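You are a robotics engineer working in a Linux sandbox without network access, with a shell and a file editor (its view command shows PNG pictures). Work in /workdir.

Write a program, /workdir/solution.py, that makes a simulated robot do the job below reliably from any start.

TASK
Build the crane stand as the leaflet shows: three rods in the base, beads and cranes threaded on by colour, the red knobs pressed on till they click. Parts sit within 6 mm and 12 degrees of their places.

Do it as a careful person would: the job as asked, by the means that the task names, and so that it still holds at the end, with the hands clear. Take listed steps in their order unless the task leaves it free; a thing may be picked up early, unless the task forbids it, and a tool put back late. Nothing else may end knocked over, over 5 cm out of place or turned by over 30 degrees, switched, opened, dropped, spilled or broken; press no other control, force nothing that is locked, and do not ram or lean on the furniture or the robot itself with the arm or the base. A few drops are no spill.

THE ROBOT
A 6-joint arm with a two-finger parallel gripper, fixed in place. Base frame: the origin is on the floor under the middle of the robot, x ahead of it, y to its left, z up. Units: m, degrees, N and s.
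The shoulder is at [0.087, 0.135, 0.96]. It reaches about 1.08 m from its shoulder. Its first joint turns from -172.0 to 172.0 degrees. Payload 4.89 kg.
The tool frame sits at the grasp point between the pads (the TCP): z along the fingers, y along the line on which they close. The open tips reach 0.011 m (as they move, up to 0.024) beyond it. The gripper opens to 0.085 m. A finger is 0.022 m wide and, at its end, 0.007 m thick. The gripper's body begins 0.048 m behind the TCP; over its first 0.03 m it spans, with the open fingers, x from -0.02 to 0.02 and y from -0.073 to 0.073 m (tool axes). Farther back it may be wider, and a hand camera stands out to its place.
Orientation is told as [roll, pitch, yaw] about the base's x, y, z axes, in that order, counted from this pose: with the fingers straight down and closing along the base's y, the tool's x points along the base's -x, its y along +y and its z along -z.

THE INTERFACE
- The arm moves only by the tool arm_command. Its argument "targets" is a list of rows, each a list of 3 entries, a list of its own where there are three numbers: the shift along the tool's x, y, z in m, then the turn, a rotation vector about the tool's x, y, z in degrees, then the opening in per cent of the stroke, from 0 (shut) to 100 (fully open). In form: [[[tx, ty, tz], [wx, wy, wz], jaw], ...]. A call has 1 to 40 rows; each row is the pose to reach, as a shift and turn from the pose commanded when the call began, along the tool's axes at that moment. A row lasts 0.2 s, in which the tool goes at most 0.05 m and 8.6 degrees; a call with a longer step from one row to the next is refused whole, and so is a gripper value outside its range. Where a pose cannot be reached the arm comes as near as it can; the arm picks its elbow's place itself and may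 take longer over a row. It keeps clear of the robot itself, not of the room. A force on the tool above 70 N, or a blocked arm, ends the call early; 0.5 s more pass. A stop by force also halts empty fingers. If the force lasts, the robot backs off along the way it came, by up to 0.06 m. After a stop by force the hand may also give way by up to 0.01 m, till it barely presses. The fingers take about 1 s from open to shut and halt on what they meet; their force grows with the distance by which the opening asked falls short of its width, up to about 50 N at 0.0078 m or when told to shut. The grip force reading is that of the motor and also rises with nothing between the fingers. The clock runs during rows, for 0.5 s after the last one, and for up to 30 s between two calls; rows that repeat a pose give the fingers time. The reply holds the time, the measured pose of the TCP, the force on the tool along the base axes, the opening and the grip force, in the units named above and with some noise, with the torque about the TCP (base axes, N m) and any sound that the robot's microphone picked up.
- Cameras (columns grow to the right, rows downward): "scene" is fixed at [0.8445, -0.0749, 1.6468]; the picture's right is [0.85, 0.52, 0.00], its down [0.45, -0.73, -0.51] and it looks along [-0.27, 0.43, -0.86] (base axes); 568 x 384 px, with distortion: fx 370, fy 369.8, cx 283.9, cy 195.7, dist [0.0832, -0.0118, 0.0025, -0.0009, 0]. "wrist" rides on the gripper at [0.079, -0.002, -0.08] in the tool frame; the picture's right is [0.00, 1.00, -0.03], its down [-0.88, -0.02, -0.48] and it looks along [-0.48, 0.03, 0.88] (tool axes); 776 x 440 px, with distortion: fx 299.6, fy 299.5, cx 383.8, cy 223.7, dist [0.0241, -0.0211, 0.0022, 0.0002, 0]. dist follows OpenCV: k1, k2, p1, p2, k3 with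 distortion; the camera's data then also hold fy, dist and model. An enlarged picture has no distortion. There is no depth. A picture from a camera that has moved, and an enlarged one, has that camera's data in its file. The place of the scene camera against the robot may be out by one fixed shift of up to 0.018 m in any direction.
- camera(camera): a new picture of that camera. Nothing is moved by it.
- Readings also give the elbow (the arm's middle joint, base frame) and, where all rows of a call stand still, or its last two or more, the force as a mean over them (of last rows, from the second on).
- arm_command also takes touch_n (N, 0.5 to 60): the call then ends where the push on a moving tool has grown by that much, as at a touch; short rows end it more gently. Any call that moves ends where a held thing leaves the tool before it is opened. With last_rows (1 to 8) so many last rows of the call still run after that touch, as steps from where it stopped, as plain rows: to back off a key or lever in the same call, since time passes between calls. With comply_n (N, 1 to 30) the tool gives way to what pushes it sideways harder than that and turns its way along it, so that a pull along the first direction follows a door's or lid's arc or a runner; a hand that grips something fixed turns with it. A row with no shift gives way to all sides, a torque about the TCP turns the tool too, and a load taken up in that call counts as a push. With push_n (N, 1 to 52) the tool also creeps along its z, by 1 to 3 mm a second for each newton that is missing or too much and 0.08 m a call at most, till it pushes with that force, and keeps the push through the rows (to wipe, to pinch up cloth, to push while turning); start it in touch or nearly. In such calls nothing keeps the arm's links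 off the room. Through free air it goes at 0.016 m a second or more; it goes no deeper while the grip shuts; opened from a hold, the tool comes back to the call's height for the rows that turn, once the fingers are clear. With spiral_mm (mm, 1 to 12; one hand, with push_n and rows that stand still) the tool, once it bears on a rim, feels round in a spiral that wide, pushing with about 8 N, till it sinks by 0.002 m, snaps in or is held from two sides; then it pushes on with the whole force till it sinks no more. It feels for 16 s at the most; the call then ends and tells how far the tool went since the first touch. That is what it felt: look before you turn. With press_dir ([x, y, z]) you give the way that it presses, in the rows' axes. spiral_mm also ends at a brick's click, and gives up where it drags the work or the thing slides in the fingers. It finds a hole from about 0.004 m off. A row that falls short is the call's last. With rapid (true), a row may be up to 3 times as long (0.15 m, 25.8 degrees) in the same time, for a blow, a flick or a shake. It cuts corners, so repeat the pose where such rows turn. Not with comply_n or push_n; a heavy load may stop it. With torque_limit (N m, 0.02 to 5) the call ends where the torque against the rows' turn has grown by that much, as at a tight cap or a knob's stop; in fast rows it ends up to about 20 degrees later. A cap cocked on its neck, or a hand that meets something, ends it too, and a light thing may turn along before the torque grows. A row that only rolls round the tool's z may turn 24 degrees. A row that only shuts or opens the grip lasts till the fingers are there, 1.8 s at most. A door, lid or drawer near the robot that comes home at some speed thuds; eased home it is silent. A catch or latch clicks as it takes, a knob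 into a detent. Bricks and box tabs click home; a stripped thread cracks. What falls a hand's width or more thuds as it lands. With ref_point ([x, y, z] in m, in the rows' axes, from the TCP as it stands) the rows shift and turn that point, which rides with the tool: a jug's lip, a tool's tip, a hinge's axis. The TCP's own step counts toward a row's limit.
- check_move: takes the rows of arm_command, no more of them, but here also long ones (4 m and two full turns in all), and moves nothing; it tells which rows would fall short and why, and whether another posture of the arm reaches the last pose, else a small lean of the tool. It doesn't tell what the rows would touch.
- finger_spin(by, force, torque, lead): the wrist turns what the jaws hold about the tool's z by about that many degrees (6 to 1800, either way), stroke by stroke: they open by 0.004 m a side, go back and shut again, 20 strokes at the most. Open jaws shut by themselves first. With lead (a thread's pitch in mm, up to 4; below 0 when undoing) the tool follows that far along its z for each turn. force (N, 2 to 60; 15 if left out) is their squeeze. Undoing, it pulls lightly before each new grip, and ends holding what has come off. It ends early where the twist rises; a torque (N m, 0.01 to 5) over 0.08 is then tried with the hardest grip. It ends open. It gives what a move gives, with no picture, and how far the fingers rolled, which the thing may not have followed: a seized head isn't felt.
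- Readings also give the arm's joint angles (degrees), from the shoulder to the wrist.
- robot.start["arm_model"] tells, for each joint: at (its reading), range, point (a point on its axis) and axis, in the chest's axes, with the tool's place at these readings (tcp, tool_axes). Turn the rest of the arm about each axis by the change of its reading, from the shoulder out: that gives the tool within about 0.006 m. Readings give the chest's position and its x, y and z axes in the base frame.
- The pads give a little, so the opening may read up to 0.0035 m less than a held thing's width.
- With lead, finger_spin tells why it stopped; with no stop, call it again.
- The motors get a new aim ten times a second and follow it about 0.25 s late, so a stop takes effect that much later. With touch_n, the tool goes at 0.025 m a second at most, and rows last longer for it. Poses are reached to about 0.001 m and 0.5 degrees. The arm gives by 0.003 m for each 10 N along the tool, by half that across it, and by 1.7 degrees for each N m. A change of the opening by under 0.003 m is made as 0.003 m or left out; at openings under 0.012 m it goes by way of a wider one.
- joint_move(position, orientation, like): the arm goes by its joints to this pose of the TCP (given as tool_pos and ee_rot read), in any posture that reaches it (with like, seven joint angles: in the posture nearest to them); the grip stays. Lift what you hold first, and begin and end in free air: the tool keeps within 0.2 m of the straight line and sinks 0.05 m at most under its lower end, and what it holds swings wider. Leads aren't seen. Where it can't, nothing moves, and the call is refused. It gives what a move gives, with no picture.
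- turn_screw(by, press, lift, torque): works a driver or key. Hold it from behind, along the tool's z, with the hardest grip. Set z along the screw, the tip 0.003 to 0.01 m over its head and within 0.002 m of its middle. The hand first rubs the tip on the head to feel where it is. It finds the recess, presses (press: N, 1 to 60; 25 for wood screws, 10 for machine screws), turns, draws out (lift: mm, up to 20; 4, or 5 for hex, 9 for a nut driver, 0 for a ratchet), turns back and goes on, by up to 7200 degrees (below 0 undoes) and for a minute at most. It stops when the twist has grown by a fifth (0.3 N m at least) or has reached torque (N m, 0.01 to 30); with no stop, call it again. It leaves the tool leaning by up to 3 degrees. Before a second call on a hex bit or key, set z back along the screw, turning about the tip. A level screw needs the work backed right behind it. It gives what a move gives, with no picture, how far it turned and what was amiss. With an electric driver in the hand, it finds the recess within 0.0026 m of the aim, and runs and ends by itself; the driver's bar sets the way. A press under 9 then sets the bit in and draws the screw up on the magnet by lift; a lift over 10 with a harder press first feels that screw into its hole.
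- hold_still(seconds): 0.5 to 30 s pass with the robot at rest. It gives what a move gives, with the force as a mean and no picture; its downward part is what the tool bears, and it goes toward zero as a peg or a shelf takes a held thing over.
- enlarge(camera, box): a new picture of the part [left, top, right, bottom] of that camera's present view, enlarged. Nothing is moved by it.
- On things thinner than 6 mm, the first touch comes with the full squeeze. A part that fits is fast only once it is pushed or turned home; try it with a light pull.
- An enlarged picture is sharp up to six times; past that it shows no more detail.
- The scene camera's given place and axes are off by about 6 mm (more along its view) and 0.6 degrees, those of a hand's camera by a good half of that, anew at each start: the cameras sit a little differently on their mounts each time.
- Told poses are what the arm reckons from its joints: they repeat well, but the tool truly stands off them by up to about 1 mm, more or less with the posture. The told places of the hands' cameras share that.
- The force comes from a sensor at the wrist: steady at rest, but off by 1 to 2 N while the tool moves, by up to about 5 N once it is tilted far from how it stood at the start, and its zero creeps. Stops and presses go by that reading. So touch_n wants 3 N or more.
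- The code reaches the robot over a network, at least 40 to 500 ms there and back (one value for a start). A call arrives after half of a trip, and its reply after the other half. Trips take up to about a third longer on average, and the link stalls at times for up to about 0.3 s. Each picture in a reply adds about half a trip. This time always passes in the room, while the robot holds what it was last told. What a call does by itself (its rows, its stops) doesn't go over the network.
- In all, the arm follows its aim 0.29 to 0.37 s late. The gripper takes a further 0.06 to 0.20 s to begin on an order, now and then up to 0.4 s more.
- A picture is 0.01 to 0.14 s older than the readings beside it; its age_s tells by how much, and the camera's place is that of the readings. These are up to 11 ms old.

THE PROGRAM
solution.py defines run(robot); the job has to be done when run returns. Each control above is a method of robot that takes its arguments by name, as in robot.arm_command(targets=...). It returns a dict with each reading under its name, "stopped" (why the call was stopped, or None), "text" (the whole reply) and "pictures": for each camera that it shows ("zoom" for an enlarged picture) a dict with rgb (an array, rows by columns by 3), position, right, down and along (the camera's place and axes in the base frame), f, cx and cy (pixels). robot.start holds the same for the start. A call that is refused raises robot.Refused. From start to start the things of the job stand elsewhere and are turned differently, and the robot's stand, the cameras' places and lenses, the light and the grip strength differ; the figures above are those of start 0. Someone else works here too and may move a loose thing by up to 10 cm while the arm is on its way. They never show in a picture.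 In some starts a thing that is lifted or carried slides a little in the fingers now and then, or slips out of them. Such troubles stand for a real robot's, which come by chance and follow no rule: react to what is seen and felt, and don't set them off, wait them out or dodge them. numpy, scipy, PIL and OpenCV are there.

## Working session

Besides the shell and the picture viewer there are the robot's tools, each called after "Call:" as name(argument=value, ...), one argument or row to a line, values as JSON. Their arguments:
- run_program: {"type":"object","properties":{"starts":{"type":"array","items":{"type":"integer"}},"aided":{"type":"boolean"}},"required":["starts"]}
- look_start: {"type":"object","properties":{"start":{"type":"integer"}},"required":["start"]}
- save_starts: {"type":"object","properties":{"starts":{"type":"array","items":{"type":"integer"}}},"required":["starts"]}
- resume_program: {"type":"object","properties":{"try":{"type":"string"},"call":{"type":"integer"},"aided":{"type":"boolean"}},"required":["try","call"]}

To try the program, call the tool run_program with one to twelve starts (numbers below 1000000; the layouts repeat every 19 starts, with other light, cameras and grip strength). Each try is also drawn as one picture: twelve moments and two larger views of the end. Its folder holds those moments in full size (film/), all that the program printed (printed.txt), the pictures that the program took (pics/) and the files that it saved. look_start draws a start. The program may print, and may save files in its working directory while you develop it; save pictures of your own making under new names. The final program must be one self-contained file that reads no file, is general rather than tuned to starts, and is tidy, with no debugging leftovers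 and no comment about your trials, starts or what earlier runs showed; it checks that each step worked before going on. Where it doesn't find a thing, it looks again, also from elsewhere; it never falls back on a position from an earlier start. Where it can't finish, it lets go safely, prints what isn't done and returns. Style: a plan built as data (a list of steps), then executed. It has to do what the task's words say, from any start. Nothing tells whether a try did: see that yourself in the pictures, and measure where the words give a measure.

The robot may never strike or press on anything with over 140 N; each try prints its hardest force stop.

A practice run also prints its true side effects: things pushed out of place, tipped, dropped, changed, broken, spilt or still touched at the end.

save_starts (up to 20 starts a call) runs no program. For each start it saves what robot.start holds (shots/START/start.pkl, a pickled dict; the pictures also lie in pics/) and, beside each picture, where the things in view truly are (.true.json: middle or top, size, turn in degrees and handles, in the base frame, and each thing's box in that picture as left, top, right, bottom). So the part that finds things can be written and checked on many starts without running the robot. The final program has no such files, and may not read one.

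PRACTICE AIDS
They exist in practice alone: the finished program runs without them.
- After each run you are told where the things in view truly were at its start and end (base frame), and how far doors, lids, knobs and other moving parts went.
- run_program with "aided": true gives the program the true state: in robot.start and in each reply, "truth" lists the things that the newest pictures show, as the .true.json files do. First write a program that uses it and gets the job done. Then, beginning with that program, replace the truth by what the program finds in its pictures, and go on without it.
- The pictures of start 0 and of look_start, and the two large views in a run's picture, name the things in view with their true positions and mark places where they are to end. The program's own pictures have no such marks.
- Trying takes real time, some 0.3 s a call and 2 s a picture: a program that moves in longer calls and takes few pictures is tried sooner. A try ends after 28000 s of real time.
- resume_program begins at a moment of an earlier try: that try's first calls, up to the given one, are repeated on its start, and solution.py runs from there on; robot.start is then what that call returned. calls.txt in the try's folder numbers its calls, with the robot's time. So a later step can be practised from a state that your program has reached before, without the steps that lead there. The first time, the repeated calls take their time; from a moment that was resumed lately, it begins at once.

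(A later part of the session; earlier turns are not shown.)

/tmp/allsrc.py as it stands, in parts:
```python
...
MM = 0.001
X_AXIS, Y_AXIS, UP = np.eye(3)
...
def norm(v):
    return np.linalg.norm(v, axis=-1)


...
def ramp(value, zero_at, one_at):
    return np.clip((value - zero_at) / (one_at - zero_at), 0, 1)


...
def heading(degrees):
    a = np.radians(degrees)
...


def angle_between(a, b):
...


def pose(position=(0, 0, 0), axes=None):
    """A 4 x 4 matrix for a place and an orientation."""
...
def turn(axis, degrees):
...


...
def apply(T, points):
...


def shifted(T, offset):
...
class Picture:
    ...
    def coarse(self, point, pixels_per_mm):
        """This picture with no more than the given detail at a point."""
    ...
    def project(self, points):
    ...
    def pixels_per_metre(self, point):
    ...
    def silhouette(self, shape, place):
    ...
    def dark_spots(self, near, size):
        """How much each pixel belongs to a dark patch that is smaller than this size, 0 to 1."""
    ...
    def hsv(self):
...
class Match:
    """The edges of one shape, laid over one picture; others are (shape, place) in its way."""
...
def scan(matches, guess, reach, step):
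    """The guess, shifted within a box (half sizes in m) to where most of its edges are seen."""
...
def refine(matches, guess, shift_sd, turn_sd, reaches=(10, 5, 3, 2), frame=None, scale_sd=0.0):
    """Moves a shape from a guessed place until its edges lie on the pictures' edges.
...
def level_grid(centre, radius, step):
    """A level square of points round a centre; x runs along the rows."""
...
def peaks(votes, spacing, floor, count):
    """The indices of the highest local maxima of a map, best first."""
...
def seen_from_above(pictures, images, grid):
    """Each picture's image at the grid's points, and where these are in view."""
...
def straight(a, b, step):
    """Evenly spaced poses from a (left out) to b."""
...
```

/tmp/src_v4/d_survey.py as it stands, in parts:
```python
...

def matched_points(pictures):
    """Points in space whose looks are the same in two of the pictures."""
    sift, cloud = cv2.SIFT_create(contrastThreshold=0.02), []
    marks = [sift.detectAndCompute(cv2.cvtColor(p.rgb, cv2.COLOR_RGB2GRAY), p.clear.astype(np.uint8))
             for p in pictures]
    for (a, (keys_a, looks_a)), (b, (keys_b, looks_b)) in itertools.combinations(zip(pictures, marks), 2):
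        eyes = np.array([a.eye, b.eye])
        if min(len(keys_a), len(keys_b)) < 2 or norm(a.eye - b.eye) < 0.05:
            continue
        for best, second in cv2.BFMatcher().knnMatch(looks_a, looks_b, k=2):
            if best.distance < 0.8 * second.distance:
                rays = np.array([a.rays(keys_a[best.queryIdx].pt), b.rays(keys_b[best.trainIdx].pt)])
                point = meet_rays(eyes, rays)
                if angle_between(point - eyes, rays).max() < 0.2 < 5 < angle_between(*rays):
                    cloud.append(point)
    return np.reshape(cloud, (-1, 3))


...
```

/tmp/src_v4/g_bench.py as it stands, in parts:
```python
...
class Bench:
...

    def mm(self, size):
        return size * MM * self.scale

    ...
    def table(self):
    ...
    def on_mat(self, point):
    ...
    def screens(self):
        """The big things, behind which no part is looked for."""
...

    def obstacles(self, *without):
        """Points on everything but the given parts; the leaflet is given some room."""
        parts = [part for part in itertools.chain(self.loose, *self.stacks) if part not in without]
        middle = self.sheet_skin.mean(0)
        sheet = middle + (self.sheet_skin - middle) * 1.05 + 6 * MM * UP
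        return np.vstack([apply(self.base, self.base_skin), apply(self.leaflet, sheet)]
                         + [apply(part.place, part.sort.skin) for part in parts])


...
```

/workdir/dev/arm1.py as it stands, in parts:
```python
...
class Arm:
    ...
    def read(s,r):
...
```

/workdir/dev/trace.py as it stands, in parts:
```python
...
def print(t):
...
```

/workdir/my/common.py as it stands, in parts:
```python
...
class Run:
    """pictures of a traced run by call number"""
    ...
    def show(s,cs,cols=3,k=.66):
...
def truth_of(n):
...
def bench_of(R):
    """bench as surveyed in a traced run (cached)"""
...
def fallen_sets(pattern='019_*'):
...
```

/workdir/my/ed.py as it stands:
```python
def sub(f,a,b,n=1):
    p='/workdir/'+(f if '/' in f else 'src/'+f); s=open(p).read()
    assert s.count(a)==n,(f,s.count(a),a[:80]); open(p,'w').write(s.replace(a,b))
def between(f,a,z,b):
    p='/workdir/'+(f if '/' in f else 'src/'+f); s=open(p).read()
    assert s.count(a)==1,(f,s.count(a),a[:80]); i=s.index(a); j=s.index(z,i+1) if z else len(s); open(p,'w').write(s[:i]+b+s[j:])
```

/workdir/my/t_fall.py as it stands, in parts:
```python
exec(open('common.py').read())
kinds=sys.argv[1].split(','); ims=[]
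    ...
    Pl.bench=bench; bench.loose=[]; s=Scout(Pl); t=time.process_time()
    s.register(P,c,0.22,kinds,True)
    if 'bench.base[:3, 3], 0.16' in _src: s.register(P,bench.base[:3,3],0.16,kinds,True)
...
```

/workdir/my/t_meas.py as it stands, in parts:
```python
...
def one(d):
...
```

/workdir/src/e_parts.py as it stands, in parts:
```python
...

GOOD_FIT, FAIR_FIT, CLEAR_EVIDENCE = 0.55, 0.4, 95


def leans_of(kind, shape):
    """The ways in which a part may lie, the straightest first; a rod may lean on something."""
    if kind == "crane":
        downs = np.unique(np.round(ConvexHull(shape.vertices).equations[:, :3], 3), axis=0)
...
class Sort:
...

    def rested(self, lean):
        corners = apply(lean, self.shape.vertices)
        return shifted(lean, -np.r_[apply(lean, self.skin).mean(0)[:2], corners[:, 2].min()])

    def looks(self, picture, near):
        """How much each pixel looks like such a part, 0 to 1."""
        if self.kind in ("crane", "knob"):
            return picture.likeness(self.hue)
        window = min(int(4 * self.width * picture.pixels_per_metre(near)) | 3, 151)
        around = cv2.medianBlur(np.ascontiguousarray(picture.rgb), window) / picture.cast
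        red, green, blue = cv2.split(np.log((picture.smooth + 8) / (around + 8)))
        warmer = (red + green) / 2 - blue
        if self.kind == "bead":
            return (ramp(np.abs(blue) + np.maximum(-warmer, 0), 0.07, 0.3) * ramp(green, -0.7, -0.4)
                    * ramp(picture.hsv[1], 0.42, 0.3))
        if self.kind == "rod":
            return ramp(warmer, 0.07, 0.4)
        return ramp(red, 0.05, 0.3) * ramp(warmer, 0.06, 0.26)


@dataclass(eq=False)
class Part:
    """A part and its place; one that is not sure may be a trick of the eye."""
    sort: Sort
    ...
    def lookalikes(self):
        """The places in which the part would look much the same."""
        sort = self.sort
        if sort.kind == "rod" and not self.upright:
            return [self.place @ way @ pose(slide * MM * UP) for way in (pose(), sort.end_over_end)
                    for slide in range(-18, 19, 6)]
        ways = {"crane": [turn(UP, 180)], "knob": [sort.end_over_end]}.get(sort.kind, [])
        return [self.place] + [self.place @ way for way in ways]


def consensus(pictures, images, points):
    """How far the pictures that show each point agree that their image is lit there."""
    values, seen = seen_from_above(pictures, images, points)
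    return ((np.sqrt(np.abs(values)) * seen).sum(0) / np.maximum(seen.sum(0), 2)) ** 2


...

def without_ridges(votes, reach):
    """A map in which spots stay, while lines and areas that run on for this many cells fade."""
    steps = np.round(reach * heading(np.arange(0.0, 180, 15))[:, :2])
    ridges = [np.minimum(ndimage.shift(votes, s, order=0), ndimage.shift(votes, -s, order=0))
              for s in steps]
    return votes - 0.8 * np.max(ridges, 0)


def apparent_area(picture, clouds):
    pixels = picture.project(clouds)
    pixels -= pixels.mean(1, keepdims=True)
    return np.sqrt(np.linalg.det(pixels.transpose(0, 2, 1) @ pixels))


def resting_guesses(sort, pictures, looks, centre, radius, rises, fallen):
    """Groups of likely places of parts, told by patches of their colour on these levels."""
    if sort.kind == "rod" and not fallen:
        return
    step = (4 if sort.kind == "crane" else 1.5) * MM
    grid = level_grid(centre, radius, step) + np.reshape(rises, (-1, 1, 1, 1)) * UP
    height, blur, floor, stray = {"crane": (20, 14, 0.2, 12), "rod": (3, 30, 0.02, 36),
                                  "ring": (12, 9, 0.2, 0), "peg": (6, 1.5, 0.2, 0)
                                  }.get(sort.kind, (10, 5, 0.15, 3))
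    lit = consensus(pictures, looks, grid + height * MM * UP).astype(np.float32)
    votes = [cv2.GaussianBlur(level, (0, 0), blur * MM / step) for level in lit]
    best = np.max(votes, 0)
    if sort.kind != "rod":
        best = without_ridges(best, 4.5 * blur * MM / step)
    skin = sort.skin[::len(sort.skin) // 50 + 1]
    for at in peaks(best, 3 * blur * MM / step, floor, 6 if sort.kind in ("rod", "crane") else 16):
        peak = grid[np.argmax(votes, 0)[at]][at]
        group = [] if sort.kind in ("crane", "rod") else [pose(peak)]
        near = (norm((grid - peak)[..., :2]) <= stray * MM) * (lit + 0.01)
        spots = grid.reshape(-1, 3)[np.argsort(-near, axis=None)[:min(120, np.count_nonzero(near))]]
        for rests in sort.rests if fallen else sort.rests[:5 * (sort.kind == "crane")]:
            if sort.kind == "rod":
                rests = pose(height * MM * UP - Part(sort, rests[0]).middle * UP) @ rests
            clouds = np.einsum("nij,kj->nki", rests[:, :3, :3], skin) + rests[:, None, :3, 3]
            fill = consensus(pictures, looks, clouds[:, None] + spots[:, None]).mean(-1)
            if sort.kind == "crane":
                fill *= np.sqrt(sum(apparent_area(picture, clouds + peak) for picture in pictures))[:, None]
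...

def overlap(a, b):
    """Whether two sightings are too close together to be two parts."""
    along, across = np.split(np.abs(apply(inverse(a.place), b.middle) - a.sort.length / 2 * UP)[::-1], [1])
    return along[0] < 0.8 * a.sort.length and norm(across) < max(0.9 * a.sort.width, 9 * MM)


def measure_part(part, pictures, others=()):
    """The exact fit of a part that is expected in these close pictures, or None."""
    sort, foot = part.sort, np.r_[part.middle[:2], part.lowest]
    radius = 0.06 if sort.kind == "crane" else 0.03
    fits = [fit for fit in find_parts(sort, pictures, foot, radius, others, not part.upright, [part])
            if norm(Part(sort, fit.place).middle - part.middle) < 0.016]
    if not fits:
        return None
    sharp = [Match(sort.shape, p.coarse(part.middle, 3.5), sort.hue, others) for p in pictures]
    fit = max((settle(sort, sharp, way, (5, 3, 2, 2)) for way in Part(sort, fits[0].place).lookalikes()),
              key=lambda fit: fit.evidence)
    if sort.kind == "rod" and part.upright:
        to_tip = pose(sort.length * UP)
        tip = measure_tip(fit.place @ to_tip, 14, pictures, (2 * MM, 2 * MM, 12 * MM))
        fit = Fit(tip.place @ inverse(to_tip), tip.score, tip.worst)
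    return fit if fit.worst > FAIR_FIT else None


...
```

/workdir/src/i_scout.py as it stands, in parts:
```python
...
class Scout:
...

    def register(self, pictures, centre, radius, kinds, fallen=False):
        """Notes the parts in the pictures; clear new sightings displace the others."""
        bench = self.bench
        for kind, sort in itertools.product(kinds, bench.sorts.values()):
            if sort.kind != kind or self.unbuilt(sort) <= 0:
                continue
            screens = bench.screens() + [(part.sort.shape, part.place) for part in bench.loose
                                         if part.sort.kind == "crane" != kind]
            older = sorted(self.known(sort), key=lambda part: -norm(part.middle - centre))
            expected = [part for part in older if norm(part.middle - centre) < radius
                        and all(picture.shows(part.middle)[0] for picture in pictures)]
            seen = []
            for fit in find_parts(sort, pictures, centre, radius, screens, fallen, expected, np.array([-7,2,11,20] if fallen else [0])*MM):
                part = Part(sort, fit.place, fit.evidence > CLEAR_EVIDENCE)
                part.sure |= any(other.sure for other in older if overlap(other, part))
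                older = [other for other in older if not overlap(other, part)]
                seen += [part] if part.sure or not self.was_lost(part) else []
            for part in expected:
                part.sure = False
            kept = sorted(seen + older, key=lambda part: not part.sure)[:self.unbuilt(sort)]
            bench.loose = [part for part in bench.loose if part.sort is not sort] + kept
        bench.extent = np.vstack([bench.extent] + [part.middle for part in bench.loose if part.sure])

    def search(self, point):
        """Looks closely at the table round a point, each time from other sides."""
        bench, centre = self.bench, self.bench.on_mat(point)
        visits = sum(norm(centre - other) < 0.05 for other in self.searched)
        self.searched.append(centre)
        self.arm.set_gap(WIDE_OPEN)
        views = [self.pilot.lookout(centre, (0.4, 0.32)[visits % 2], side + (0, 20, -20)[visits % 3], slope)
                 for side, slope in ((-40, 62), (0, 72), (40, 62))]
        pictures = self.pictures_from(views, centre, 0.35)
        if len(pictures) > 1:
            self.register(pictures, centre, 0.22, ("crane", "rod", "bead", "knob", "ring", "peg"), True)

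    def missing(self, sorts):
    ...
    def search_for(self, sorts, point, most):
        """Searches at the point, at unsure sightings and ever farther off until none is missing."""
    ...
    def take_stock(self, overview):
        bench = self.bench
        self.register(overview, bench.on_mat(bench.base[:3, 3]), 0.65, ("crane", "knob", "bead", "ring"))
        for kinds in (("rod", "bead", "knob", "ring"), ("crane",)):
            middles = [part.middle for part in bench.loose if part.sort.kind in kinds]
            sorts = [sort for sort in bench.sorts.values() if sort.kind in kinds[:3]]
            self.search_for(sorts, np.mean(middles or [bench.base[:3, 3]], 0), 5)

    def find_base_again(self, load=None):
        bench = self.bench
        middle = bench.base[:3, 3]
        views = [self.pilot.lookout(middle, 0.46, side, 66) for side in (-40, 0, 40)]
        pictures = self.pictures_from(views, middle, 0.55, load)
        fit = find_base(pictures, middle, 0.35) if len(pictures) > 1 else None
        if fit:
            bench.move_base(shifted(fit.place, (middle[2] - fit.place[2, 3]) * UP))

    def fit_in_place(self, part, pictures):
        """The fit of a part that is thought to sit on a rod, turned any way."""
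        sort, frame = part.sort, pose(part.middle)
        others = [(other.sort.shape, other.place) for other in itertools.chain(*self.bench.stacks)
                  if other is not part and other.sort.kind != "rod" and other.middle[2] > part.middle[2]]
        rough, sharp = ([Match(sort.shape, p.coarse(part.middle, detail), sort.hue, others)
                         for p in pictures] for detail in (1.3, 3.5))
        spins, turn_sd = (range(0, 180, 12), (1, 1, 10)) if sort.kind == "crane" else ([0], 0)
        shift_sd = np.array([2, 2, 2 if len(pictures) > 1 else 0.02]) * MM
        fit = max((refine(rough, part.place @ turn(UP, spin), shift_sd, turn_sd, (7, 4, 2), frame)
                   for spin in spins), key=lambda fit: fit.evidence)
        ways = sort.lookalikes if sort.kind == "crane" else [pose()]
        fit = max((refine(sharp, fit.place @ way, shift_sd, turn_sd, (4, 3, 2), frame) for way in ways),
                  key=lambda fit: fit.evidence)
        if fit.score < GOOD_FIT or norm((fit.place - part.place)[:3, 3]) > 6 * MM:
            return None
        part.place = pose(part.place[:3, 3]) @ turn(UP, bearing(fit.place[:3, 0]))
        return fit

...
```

```bash
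cd /workdir/my && cat t_reg.py t_meas.py; python - <<'E'
from ed import *
between('e_parts.py','def consensus','def overlap','''def without_ridges(votes, reach):
    """A map in which spots stay, while lines and areas that run on for this many cells fade."""
    steps = np.round(reach * heading(np.arange(0.0, 180, 15))[:, :2])
    ridges = [np.minimum(ndimage.shift(votes, s, order=0), ndimage.shift(votes, -s, order=0))
              for s in steps]
    return votes - 0.8 * np.max(ridges, 0)


def apparent_area(picture, clouds):
    pixels = picture.project(clouds)
    pixels -= pixels.mean(1, keepdims=True)
    return np.sqrt(np.abs(np.linalg.det(pixels.transpose(0, 2, 1) @ pixels)))


def settle(sort, matches, guess, reaches=(5, 3, 2, 2)):
    """Fits a part near a guessed place; an upright one is taken to stand nearly straight."""
    shift_sd, turn_sd = 6 * MM, (6, 6, 10)
    if Part(sort, guess).upright:
        turn_sd = {"crane": (2, 2, 10), "rod": (1, 1, 0)}.get(sort.kind, (0.1, 0.1, 0))
        shift_sd = np.multiply(shift_sd, (1, 1, sort.kind != "rod"))
    return refine(matches, guess, shift_sd, turn_sd, reaches, pose(Part(sort, guess).middle))


def tell_apart(sort, matches, place):
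    """The clearest fit among the places that look like this one."""
    return max((settle(sort, matches, way) for way in Part(sort, place).lookalikes()),
               key=lambda fit: fit.evidence)


class Finder:
    """Looks for parts of one sort within a radius round a point on the table. Nothing is
    sought where screens (shape, place) cover the pictures; props may hide some of a part."""

    def __init__(self, sort, pictures, centre, radius, screens, props):
        self.sort, self.centre, self.radius = sort, centre, radius
        self.pictures = [picture.coarse(centre, 1.3) for picture in pictures]
        self.matches = [Match(sort.shape, p, sort.hue, screens + props) for p in self.pictures]
        self.looks = [sort.looks(picture, centre) for picture in self.pictures]
        for (image, picture), screen in itertools.product(zip(self.looks, self.pictures), screens):
            image[picture.silhouette(*screen) > 0] = 0

    def lit(self, points, images=None):
        """How far the pictures that show each point agree that it looks like the part."""
        values, seen = seen_from_above(self.pictures, images or self.looks, points)
        return ((np.sqrt(np.abs(values)) * seen).sum(0) / np.maximum(seen.sum(0), 2)) ** 2

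    def standing_guesses(self):
        """Likely places of standing rods and beads, told by their shafts and their bores."""
        sort, step = self.sort, 1.5 * MM
        grid = level_grid(self.centre, self.radius, step)
        if sort.kind == "rod":
            wide = [cv2.dilate(image, np.ones((3, 3))) for image in self.looks]
            votes = np.mean([self.lit(grid + share * sort.length * UP, wide)
                             for share in np.linspace(0.15, 0.95, 7)], 0)
            return [[pose(grid[at])] for at in peaks(votes, 12 * MM / step, 0.25, 8)]
        if sort.kind == "bead":
            bores = [picture.dark_spots(self.centre, 9 * MM) for picture in self.pictures]
            rises = np.arange(-12, 10, 3.5) * MM
            votes = [self.lit(grid + (sort.length + rise) * UP, bores) for rise in rises]
            return [[pose(grid[at] + rises[np.argmax(votes, 0)[at]] * UP)]
                    for at in peaks(np.max(votes, 0), 14 * MM / step, 0.08, 20)]
        return []

    def resting_guesses(self, rises, fallen):
        """Groups of likely places of parts, told by patches of their colour on these levels."""
        sort, big = self.sort, self.sort.kind in ("rod", "crane")
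        if sort.kind == "rod" and not fallen:
            return
        step = (4 if sort.kind == "crane" else 1.5) * MM
        grid = level_grid(self.centre, self.radius, step) + np.reshape(rises, (-1, 1, 1, 1)) * UP
        height, blur, stray, floor = PATCHES[sort.kind]
        lit = self.lit(grid + height * MM * UP).astype(np.float32)
        votes = [cv2.GaussianBlur(level, (0, 0), blur * MM / step) for level in lit]
        best, levels = np.max(votes, 0), np.argmax(votes, 0)
        if sort.kind != "rod":
            best = without_ridges(best, 4.5 * blur * MM / step)
        for at in peaks(best, 3 * blur * MM / step, floor, 8 if big else 16):
            peak = grid[levels[at]][at]
            near = (norm((grid - peak)[..., :2]) <= stray * MM) * (lit + 0.01)
            likeliest = np.argsort(-near, axis=None)[:min(120, np.count_nonzero(near))]
            leans = sort.rests if fallen else sort.rests[:5 * big]
            yield [pose(peak)] * (not big) + [
                self.best_filled(half, grid.reshape(-1, 3)[likeliest])
                for rests in leans for half in np.split(rests, 2)]

    def best_filled(self, rests, spots):
        """The rest and spot at which the part's colour fills most of its shape."""
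        skin = self.sort.skin[::len(self.sort.skin) // 50 + 1]
        clouds = np.einsum("nij,kj->nki", rests[:, :3, :3], skin) + rests[:, None, :3, 3]
        fill = self.lit(clouds[:, None] + spots[:, None]).mean(-1)
        fill *= sum(apparent_area(p, clouds + spots[0]) for p in self.pictures)[:, None] ** 0.25
        which, spot = np.unravel_index(np.argmax(fill), fill.shape)
        return shifted(rests[which], spots[spot])

    def home_in(self, guess):
        """Fits a part whose place is guessed only roughly."""
        sort, upright = self.sort, Part(self.sort, guess).upright
        if sort.kind == "crane" and not upright:
            return settle(sort, self.matches, guess, (14, 10, 7, 5, 3, 2))
        reach = np.array([6, 6, 0 if sort.kind == "rod" and upright else 10]) * MM
        return settle(sort, self.matches, scan(self.matches, guess, reach, 1.5 * MM))

    def find(self, expected, rises=(0,), fallen=False):
        """Fits of the parts, the clearest first; the expected ones are tried in any case."""
        sort, fits, distinct = self.sort, [], []
        for group in itertools.chain(([part.place] for part in expected), self.standing_guesses(),
                                     self.resting_guesses(rises, fallen)):
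            fit = max(map(self.home_in, group), key=lambda fit: fit.score)
            if fit.score > FAIR_FIT and fallen:
                fit = tell_apart(sort, self.matches, fit.place)
            fill = self.lit(apply(fit.place, sort.skin)).mean()
            if fit.score > GOOD_FIT and (sort.kind != "bead" or fill > 0.25):
                fits.append(fit)
        for fit in sorted(fits, key=lambda fit: -fit.evidence):
            if not any(overlap(Part(sort, fit.place), Part(sort, other.place)) for other in distinct):
                distinct.append(fit)
        return distinct


''')
sub('e_parts.py','''CLEAR_EVIDENCE = 0.55, 0.4, 95
''','''CLEAR_EVIDENCE = 0.55, 0.4, 95
# A part's patch of colour: its height, its size and how far its middle may lie from the
# part's (mm), and the least share of it that has to show.
PATCHES = {"rod": (3, 30, 36, 0.02), "bead": (10, 5, 3, 0.15), "knob": (10, 5, 3, 0.15),
           "crane": (19, 14, 12, 0.2), "ring": (12, 9, 0, 0.2), "peg": (6, 1.5, 0, 0.2)}
''')
between('e_parts.py','    def rested','    def looks','''    def rested(self, lean):
        """The part over the origin: a rod with its middle there, others with their underside."""
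        middle, lowest = apply(lean, self.skin).mean(0), apply(lean, self.shape.vertices)[:, 2].min()
        return shifted(lean, -np.r_[middle[:2], middle[2] - 3 * MM if self.kind == "rod" else lowest])

''')
between('e_parts.py','def measure_part','    if sort.kind == "rod" and part.upright:','''def measure_part(part, pictures, screens, props):
    """The exact fit of a part that is expected in these close pictures, or None."""
    sort, foot = part.sort, np.r_[part.middle[:2], part.lowest]
    finder = Finder(sort, pictures, foot, 0.06 if sort.kind == "crane" else 0.03, screens, props)
    fits = [fit for fit in finder.find([part], fallen=not part.upright or sort.kind == "knob")
            if norm(Part(sort, fit.place).middle - part.middle) < max(0.016, sort.length / 6)]
    if not fits:
        return None
    sharp = [Match(sort.shape, p.coarse(part.middle, 3.5), sort.hue, screens + props) for p in pictures]
    fit = tell_apart(sort, sharp, fits[0].place)
''')
between('e_parts.py','        ways = {"crane": [turn','def without_ridges','''        if sort.kind == "knob":
            ways = [pose(), turn(X_AXIS, 180), *sort.rests[0]]
            return [pose(self.middle, way[:3, :3]) @ pose(-sort.length / 2 * UP) for way in ways]
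        return [self.place] + [self.place @ turn(UP, 180)] * (sort.kind == "crane")


''')
sub('g_bench.py','''    def obstacles(''','''    def props(self):
        """The base, set a little low so that it hides nothing that lies on it."""
        return [(self.base_shape, shifted(self.base, -4 * MM * UP))]

    def obstacles(''')
between('i_scout.py','    def register','            screens = bench','''    def register(self, pictures, centre, radius, sorts, fallen=False):
        """Notes the parts in the pictures; clear new sightings displace the others."""
        bench = self.bench
        rises = np.linspace(bench.table, bench.base[2, 3], 4) - centre[2] if fallen else (0,)
        for sort in filter(self.unbuilt, sorts):
''')
sub('i_scout.py','== "crane" != kind]','== "crane" != sort.kind]')
between('i_scout.py','            for fit in find_parts','                part = Part(sort, fit.place, fit.ev','''            finder = Finder(sort, pictures, centre, radius, screens, bench.props())
            for fit in finder.find(expected, rises, fallen):
''')
sub('i_scout.py','''            self.register(pictures, centre, 0.22, ("crane", "rod", "bead", "knob", "ring", "peg"), True)
''','''            sorts = bench.sorts_of("crane", "rod", "bead", "knob")
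            self.register(pictures, centre, 0.22, sorts + bench.sorts_of("ring", "peg"))
            self.register(pictures, centre, 0.22, self.missing(sorts), fallen=True)
''')
between('i_scout.py','        self.register(overview','    def find_base_again','''        self.register(overview, bench.on_mat(bench.base[:3, 3]), 0.65,
                      bench.sorts_of("crane", "knob", "bead", "ring"))
        for kinds in (("rod", "bead", "knob", "ring"), ("crane",)):
            middles = [part.middle for part in bench.loose if part.sort.kind in kinds]
            self.search_for(bench.sorts_of(*kinds[:3]), np.mean(middles or [bench.base[:3, 3]], 0), 5)

''')
sub('g_bench.py','''    def mm(self''','''    def sorts_of(self, *kinds):
        return [sort for kind in kinds for sort in self.sorts.values() if sort.kind == kind]

    def mm(self''')
sub('i_scout.py','''        ways = sort.lookalikes if sort.kind == "crane" else [pose()]
''','''        ways = Part(sort, fit.place).lookalikes() if sort.kind == "crane" else [fit.place]
''')
sub('i_scout.py','refine(sharp, fit.place @ way,','refine(sharp, way,')
sub('my/t_fall.py','s.register(P,c,0.22,kinds,True)','s.register(P,c,0.22,bench.sorts_of(*kinds)); s.register(P,c,0.22,s.missing(bench.sorts_of(*kinds)),True)')
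E
cat > t2.py <<'E'
exec(open('common.py').read())
for name,bench,P,c in itertools.chain(fallen_sets('018_*'),fallen_sets()):
    sort=bench.sorts['rod']; F=Finder(sort,P,c,.22,bench.screens(),bench.props()); t=time.process_time()
    ax=np.linspace(0.02,0.98,40)[:,None]*sort.length*UP
    print(name,' | '.join('%d %.2f %d f%.2f'%(angle_between(f.place[:3,2],UP),f.score,f.evidence,F.lit(apply(f.place,ax)).mean()) for f in F.find([],np.array([-7,2,11,20])*MM,True)),'%.0fs'%(time.process_time()-t))
E
python t2.py
```

```text
from common import *
from multiprocessing import Pool
KINDS=sys.argv[1].split(',') if len(sys.argv)>1 else ['bead']
def one(d):
    R=Run(d); n=int(d.split('start')[1]); B=bench_of(R); T=truth_of(n); out=[]
    for c,centre in [r for r in registers(R)[1:] if r[0]<50][:2]:
        if any(R.L[k][0]=='arm_command' and 'touch_n' in R.L[k][1] for k in range(c)): continue
        P=R(*R.before(c,3)); centre=B.on_mat(centre)
        for s in B.sorts.values():
            kind=s.name
            if s.kind not in KINDS: continue
            t0=time.process_time()
            F=find_parts(s,P,centre,0.22,B.screens(),True); dt=time.process_time()-t0
            tr=[np.array(t['centre']) for t in T if kind in t['name'] and 'base' not in t['name']]
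            line=f'{n:3d} c{c} {kind} {dt:.1f}s: '
            used=set(); PC=[p.coarse(centre,1.3) for p in P]; L=[s.looks(p,centre) for p in PC]
            for f in F:
                p=Part(s,f.place); e=[norm(p.middle-t) for t in tr]; k=int(np.argmin(e)) if e else -1
                ok=e and e[k]<.016 or kind=="knob"; used|={k} if ok else set()
                line+=('%.2f/%d/%.2f%s'%(f.score,f.evidence,consensus(PC,L,apply(f.place,s.skin)).mean(),'' if p.upright else '*'))+(' ' if ok else 'FP%s '%p.middle[:2].round(3))
            for k,t in enumerate(tr):
                if k not in used and abs(t-centre)[:2].max()<.22: line+=' MISS%s z%.0f v%d'%(t[:2].round(3),(t[2]-B.table)*1000,sum(p.shows(t)[0] for p in P))
            if not line.endswith('s: '): out.append(line)
    return '\n'.join(out)
np.set_printoptions(precision=3)
cv2.setNumThreads(1)
with Pool(2) as p:
    for o in p.imap(one,sorted(glob.glob('/workdir/runs/'+(sys.argv[2] if len(sys.argv)>2 else '014')+'*'))): print(o,flush=True)
"""measure_part on all recorded close-ups, starting from the truth with an error"""
from common import *
import re
from multiprocessing import Pool
def one(d):
    R=Run(d); n=int(d.split('start')[1]); B=bench_of(R); T=truth_of(n); out=[]; rng=np.random.default_rng(n); done=[]
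    for m in re.finditer(r'\[(\d+) \d+s\]   measure ([a-z ]+?) (None|score.*? at \[(.*?)\] lean (\S+) yaw (\S+))',open(d+'/trace.txt').read()):
        c=int(m[1]); s=B.sorts[m[2]]; P=R(*R.before(c,2))
        if m[3]=='None':
            aim=meet_rays(np.array([p.eye for p in P]),np.array([p.rays(p.size/2) for p in P]))
            t=min([t for t in T if s.name in t['name']],key=lambda t:norm(t['centre']-aim))
            if norm(t['centre']-aim)>.03: continue
            place=pose([*t['centre'][:2],t['foot_top_z'][0]])@turn(UP,t['yaw'])
        else: place=pose(np.array(m[4].split(),float)*MM)@turn(UP,float(m[6]))
        guess=shifted(place,rng.uniform(-1,1,3)*(4*MM,4*MM,6*MM*(s.kind!='rod')))@turn(UP,rng.uniform(-4,4))
        t0=time.process_time(); f=measure_part(Part(s,guess),P,B.screens())
        e=f and (focus(Part(s,f.place))-focus(Part(s,place)))*1000
        if f is None or m[3]=='None' or abs(e).max()>.7 or f.worst<.55: out.append(f'{n} c{c} {s.name} was {m[3][:15]} now '+('None' if f is None else '%.2f/%.2f %s'%(f.score,f.worst,e))+' %.1fs'%(time.process_time()-t0))
        done.append(c)
    return '\n'.join(out+[f'{n}: {len(done)} done'])
cv2.setNumThreads(1)
with Pool(2) as p:
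    for o in p.imap(one,sorted(glob.glob('/workdir/runs/'+(sys.argv[1] if len(sys.argv)>1 else '014')+'*'))): print(o,flush=True)
018_start0 0 0.85 142 f0.44 | 91 0.64 141 f0.28 | 90 0.58 92 f0.03 10s
018_start3  4s
018_start5 0 0.67 123 f0.73 7s
019_start1 88 0.86 333 f0.43 | 90 0.78 275 f0.77 | 86 0.66 169 f0.89 | 88 0.66 138 f0.19 15s
019_start1 90 0.86 333 f0.34 | 89 0.71 220 f0.84 | 91 0.69 201 f0.90 13s
019_start1006 68 0.93 372 f1.00 | 69 0.89 354 f0.99 | 87 0.79 274 f0.65 9s
019_start1006 68 0.92 368 f0.99 | 68 0.89 350 f0.97 | 88 0.82 298 f0.75 9s
019_start1014 88 0.90 356 f0.79 | 91 0.86 333 f0.84 | 98 0.81 267 f0.84 15s
019_start1014 91 0.87 340 f0.84 | 86 0.84 315 f0.78 | 99 0.79 271 f0.87 15s
019_start8 71 0.90 347 f1.00 | 89 0.69 154 f0.87 | 75 0.82 93 f0.40 11s
019_start8 71 0.88 336 f0.96 | 81 0.85 148 f0.60 | 83 0.92 91 f0.66 12s
```

```bash
cd /workdir/my && python - <<'E'
from ed import *
between('e_parts.py','        window = min(','@dataclass(eq=False)','''        window = min(int(4 * self.width * picture.pixels_per_metre(near)) | 3, 151)
        if self.kind == "rod":
            warmth = np.log(picture.smooth + 8) @ np.float32([0.5, 0.5, -1])
            disc = cv2.getStructuringElement(cv2.MORPH_ELLIPSE, (window, window))
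            return ramp(cv2.morphologyEx(warmth, cv2.MORPH_TOPHAT, disc), 0.1, 0.42)
        around = cv2.medianBlur(np.ascontiguousarray(picture.rgb), window) / picture.cast
        red, green, blue = cv2.split(np.log((picture.smooth + 8) / (around + 8)))
        warmer = (red + green) / 2 - blue
        if self.kind == "bead":
            return (ramp(np.abs(blue) + np.maximum(-warmer, 0), 0.07, 0.3) * ramp(green, -0.7, -0.4)
                    * ramp(picture.hsv[1], 0.42, 0.3))
        return ramp(red, 0.05, 0.3) * ramp(warmer, 0.06, 0.26)


''')
sub('e_parts.py','fit = max(map(self.home_in, group), key=lambda fit: fit.score)','fit = max(map(self.home_in, group), key=lambda fit: fit.evidence)')
between('my/t_reg.py','            F=find_parts','            tr=','''            Fi=Finder(s,P,centre,0.22,B.screens(),B.props()); F=Fi.find([],*([np.array([-7,2,11,20])*MM,True] if 'FALL' in os.environ else [])); dt=time.process_time()-t0
''')
sub('my/t_reg.py','; PC=[p.coarse(centre,1.3) for p in P]; L=[s.looks(p,centre) for p in PC]','')
sub('my/t_reg.py','consensus(PC,L,','Fi.lit(')
sub('my/t_meas.py','B.screens())','B.screens(),B.props())')
E
python t2.py; FALL=1 python t_reg.py rod 017 | grep .
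```

```text
018_start0 0 0.85 142 f0.45 10s
018_start3  6s
018_start5 0 0.67 123 f0.73 7s
019_start1 90 0.87 337 f0.39 | 89 0.77 268 f0.83 | 86 0.67 170 f0.95 15s
019_start1 90 0.86 333 f0.35 | 89 0.71 224 f0.86 | 91 0.71 211 f0.98 13s
019_start1006 68 0.92 367 f1.00 | 69 0.90 355 f1.00 | 87 0.78 271 f0.80 9s
019_start1006 68 0.92 368 f1.00 | 68 0.89 351 f0.99 | 88 0.82 293 f0.88 10s
019_start1014 88 0.90 357 f0.80 | 91 0.86 336 f0.90 | 98 0.81 267 f0.91 16s
019_start1014 91 0.87 340 f0.92 | 86 0.84 317 f0.83 | 99 0.81 281 f0.94 16s
019_start8 71 0.90 347 f1.00 | 90 0.76 260 f0.85 | 91 0.75 186 f0.97 10s
019_start8 71 0.88 336 f1.00 | 91 0.73 238 f0.86 | 75 0.69 167 f0.88 9s
1004 c25 rod 8.9s: 0.94/350/0.92 0.91/334/0.91 0.92/308/0.84 
1006 c41 rod 4.7s: 0.84/286/0.63 0.82/273/0.61 0.82/251/0.72 
1011 c25 rod 6.6s: 0.95/327/0.77 0.91/297/0.73 0.90/286/0.61 
1014 c25 rod 4.7s: 0.89/327/0.89 0.89/308/0.85 0.84/293/0.85 
1015 c25 rod 7.3s: 0.84/294/0.80 0.82/284/0.80 0.80/269/0.77 
1017 c25 rod 7.4s: 0.89/313/0.67 0.89/309/0.70 0.92/301/0.67 
1018 c25 rod 3.4s: 0.88/310/0.73 0.88/309/0.74 0.83/283/0.72 
1019 c25 rod 6.4s: 0.92/323/0.79 0.91/302/0.70 0.84/268/0.64 
 18 c25 rod 4.7s: 0.86/289/0.55 0.84/273/0.52 0.78/227/0.58 
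 26 c25 rod 3.0s: 0.84/286/0.79 0.79/260/0.76 0.81/250/0.73 
  3 c25 rod 9.1s: 0.87/318/0.82 0.86/302/0.83 0.80/233/0.68 
 35 c25 rod 4.4s: 0.89/321/0.73 0.85/301/0.74 0.85/280/0.71 
```

```bash
cd /workdir/my && python - <<'E'
from ed import *
sub('d_survey.py','''def matched_points''','''class Chart:
    """The table from above: where the mats lie, and clearings where a part can be set down."""

    STEP = 3 * MM

    def __init__(self, pictures, centre, base_points, part_points):
        self.grid = level_grid(centre, 0.65, self.STEP)
        values, seen = seen_from_above(pictures, [np.log(p.smooth + 8) for p in pictures], self.grid)
        colour = (values * seen[..., None]).sum(0) / np.maximum(seen.sum(0), 1e-3)[..., None]
        colour = np.float32(colour - 0.85 * colour.mean(2, keepdims=True))
        from_base, from_parts = self.distance_from(base_points), self.distance_from(part_points)
        table = np.median(colour[(from_base > 0.015) & (from_base < 0.06)], 0)
        mat = np.median(colour[(from_parts > 0.015) & (from_parts < 0.05)], 0)
        matlike = np.uint8((norm(colour - mat) < norm(colour - table)) & (from_base > 0.015))
        self.mats = cv2.morphologyEx(matlike, cv2.MORPH_OPEN, np.ones((5, 5)))
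        self.mats = cv2.morphologyEx(self.mats, cv2.MORPH_CLOSE, np.ones((15, 15)))
        mean, mean_square = cv2.blur(colour, (21, 21)), cv2.blur(colour ** 2, (21, 21))
        uneven = np.sqrt(np.abs(mean_square - mean ** 2).sum(2))
        among_things = np.zeros_like(matlike)
        cv2.fillConvexPoly(among_things,
                           cv2.convexHull(self.cells(np.vstack([base_points, part_points]))), 1)
        merit = among_things * np.minimum(np.minimum(from_base, from_parts), 0.12) - uneven
        self.clearings = [self.grid[at] for at in peaks(merit, 0.04 / self.STEP, 0, 16)]

    def cells(self, points):
        cells = np.round((np.asarray(points) - self.grid[0, 0])[..., :2] / self.STEP)
        return np.clip(cells, 0, len(self.grid) - 1).astype(np.int32)

    def distance_from(self, points):
        free = np.ones(self.grid.shape[:2], np.uint8)
        free[tuple(self.cells(points).T[::-1])] = 0
        return cv2.distanceTransform(free, cv2.DIST_L2, 5) * self.STEP

    def on_a_mat(self, points):
        return self.mats[tuple(self.cells(points).T[::-1])]


def matched_points''')
E
cat > t_chart.py <<'E'
exec(open('common.py').read())
ims=[]
for d in sorted(glob.glob('/workdir/runs/017*'))+sorted(glob.glob('/workdir/runs/014*'))[:8]:
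    R=Run(d); n=int(d.split('start')[1]); B=bench_of(R); T=truth_of(n)
    P=R(*[c for c in R.calls if R.L[c-1][0]=='camera'][:5])
    C=Chart(P,B.on_mat(B.base[:3,3]),apply(B.base,B.base_skin),np.array([t['centre'] for t in T if 'base' not in t['name']]))
    v,s=seen_from_above(P,[p.smooth for p in P],C.grid); im=np.uint8(np.clip((v*s[...,None]).sum(0)/np.maximum(s.sum(0),1e-3)[...,None],0,255))[:,:,::-1].copy()
    cv2.drawContours(im,cv2.findContours(C.mats,cv2.RETR_LIST,cv2.CHAIN_APPROX_NONE)[0],-1,(255,0,255))
    for k,c in enumerate(C.clearings): cv2.circle(im,tuple(C.cells(c).tolist()),3 if k<4 else 1,(255,0,0),-1)
    ims.append(im[30:-50,30:-50])
grid(ims,5)
E
python t_chart.py
```

```text
(no output)
```

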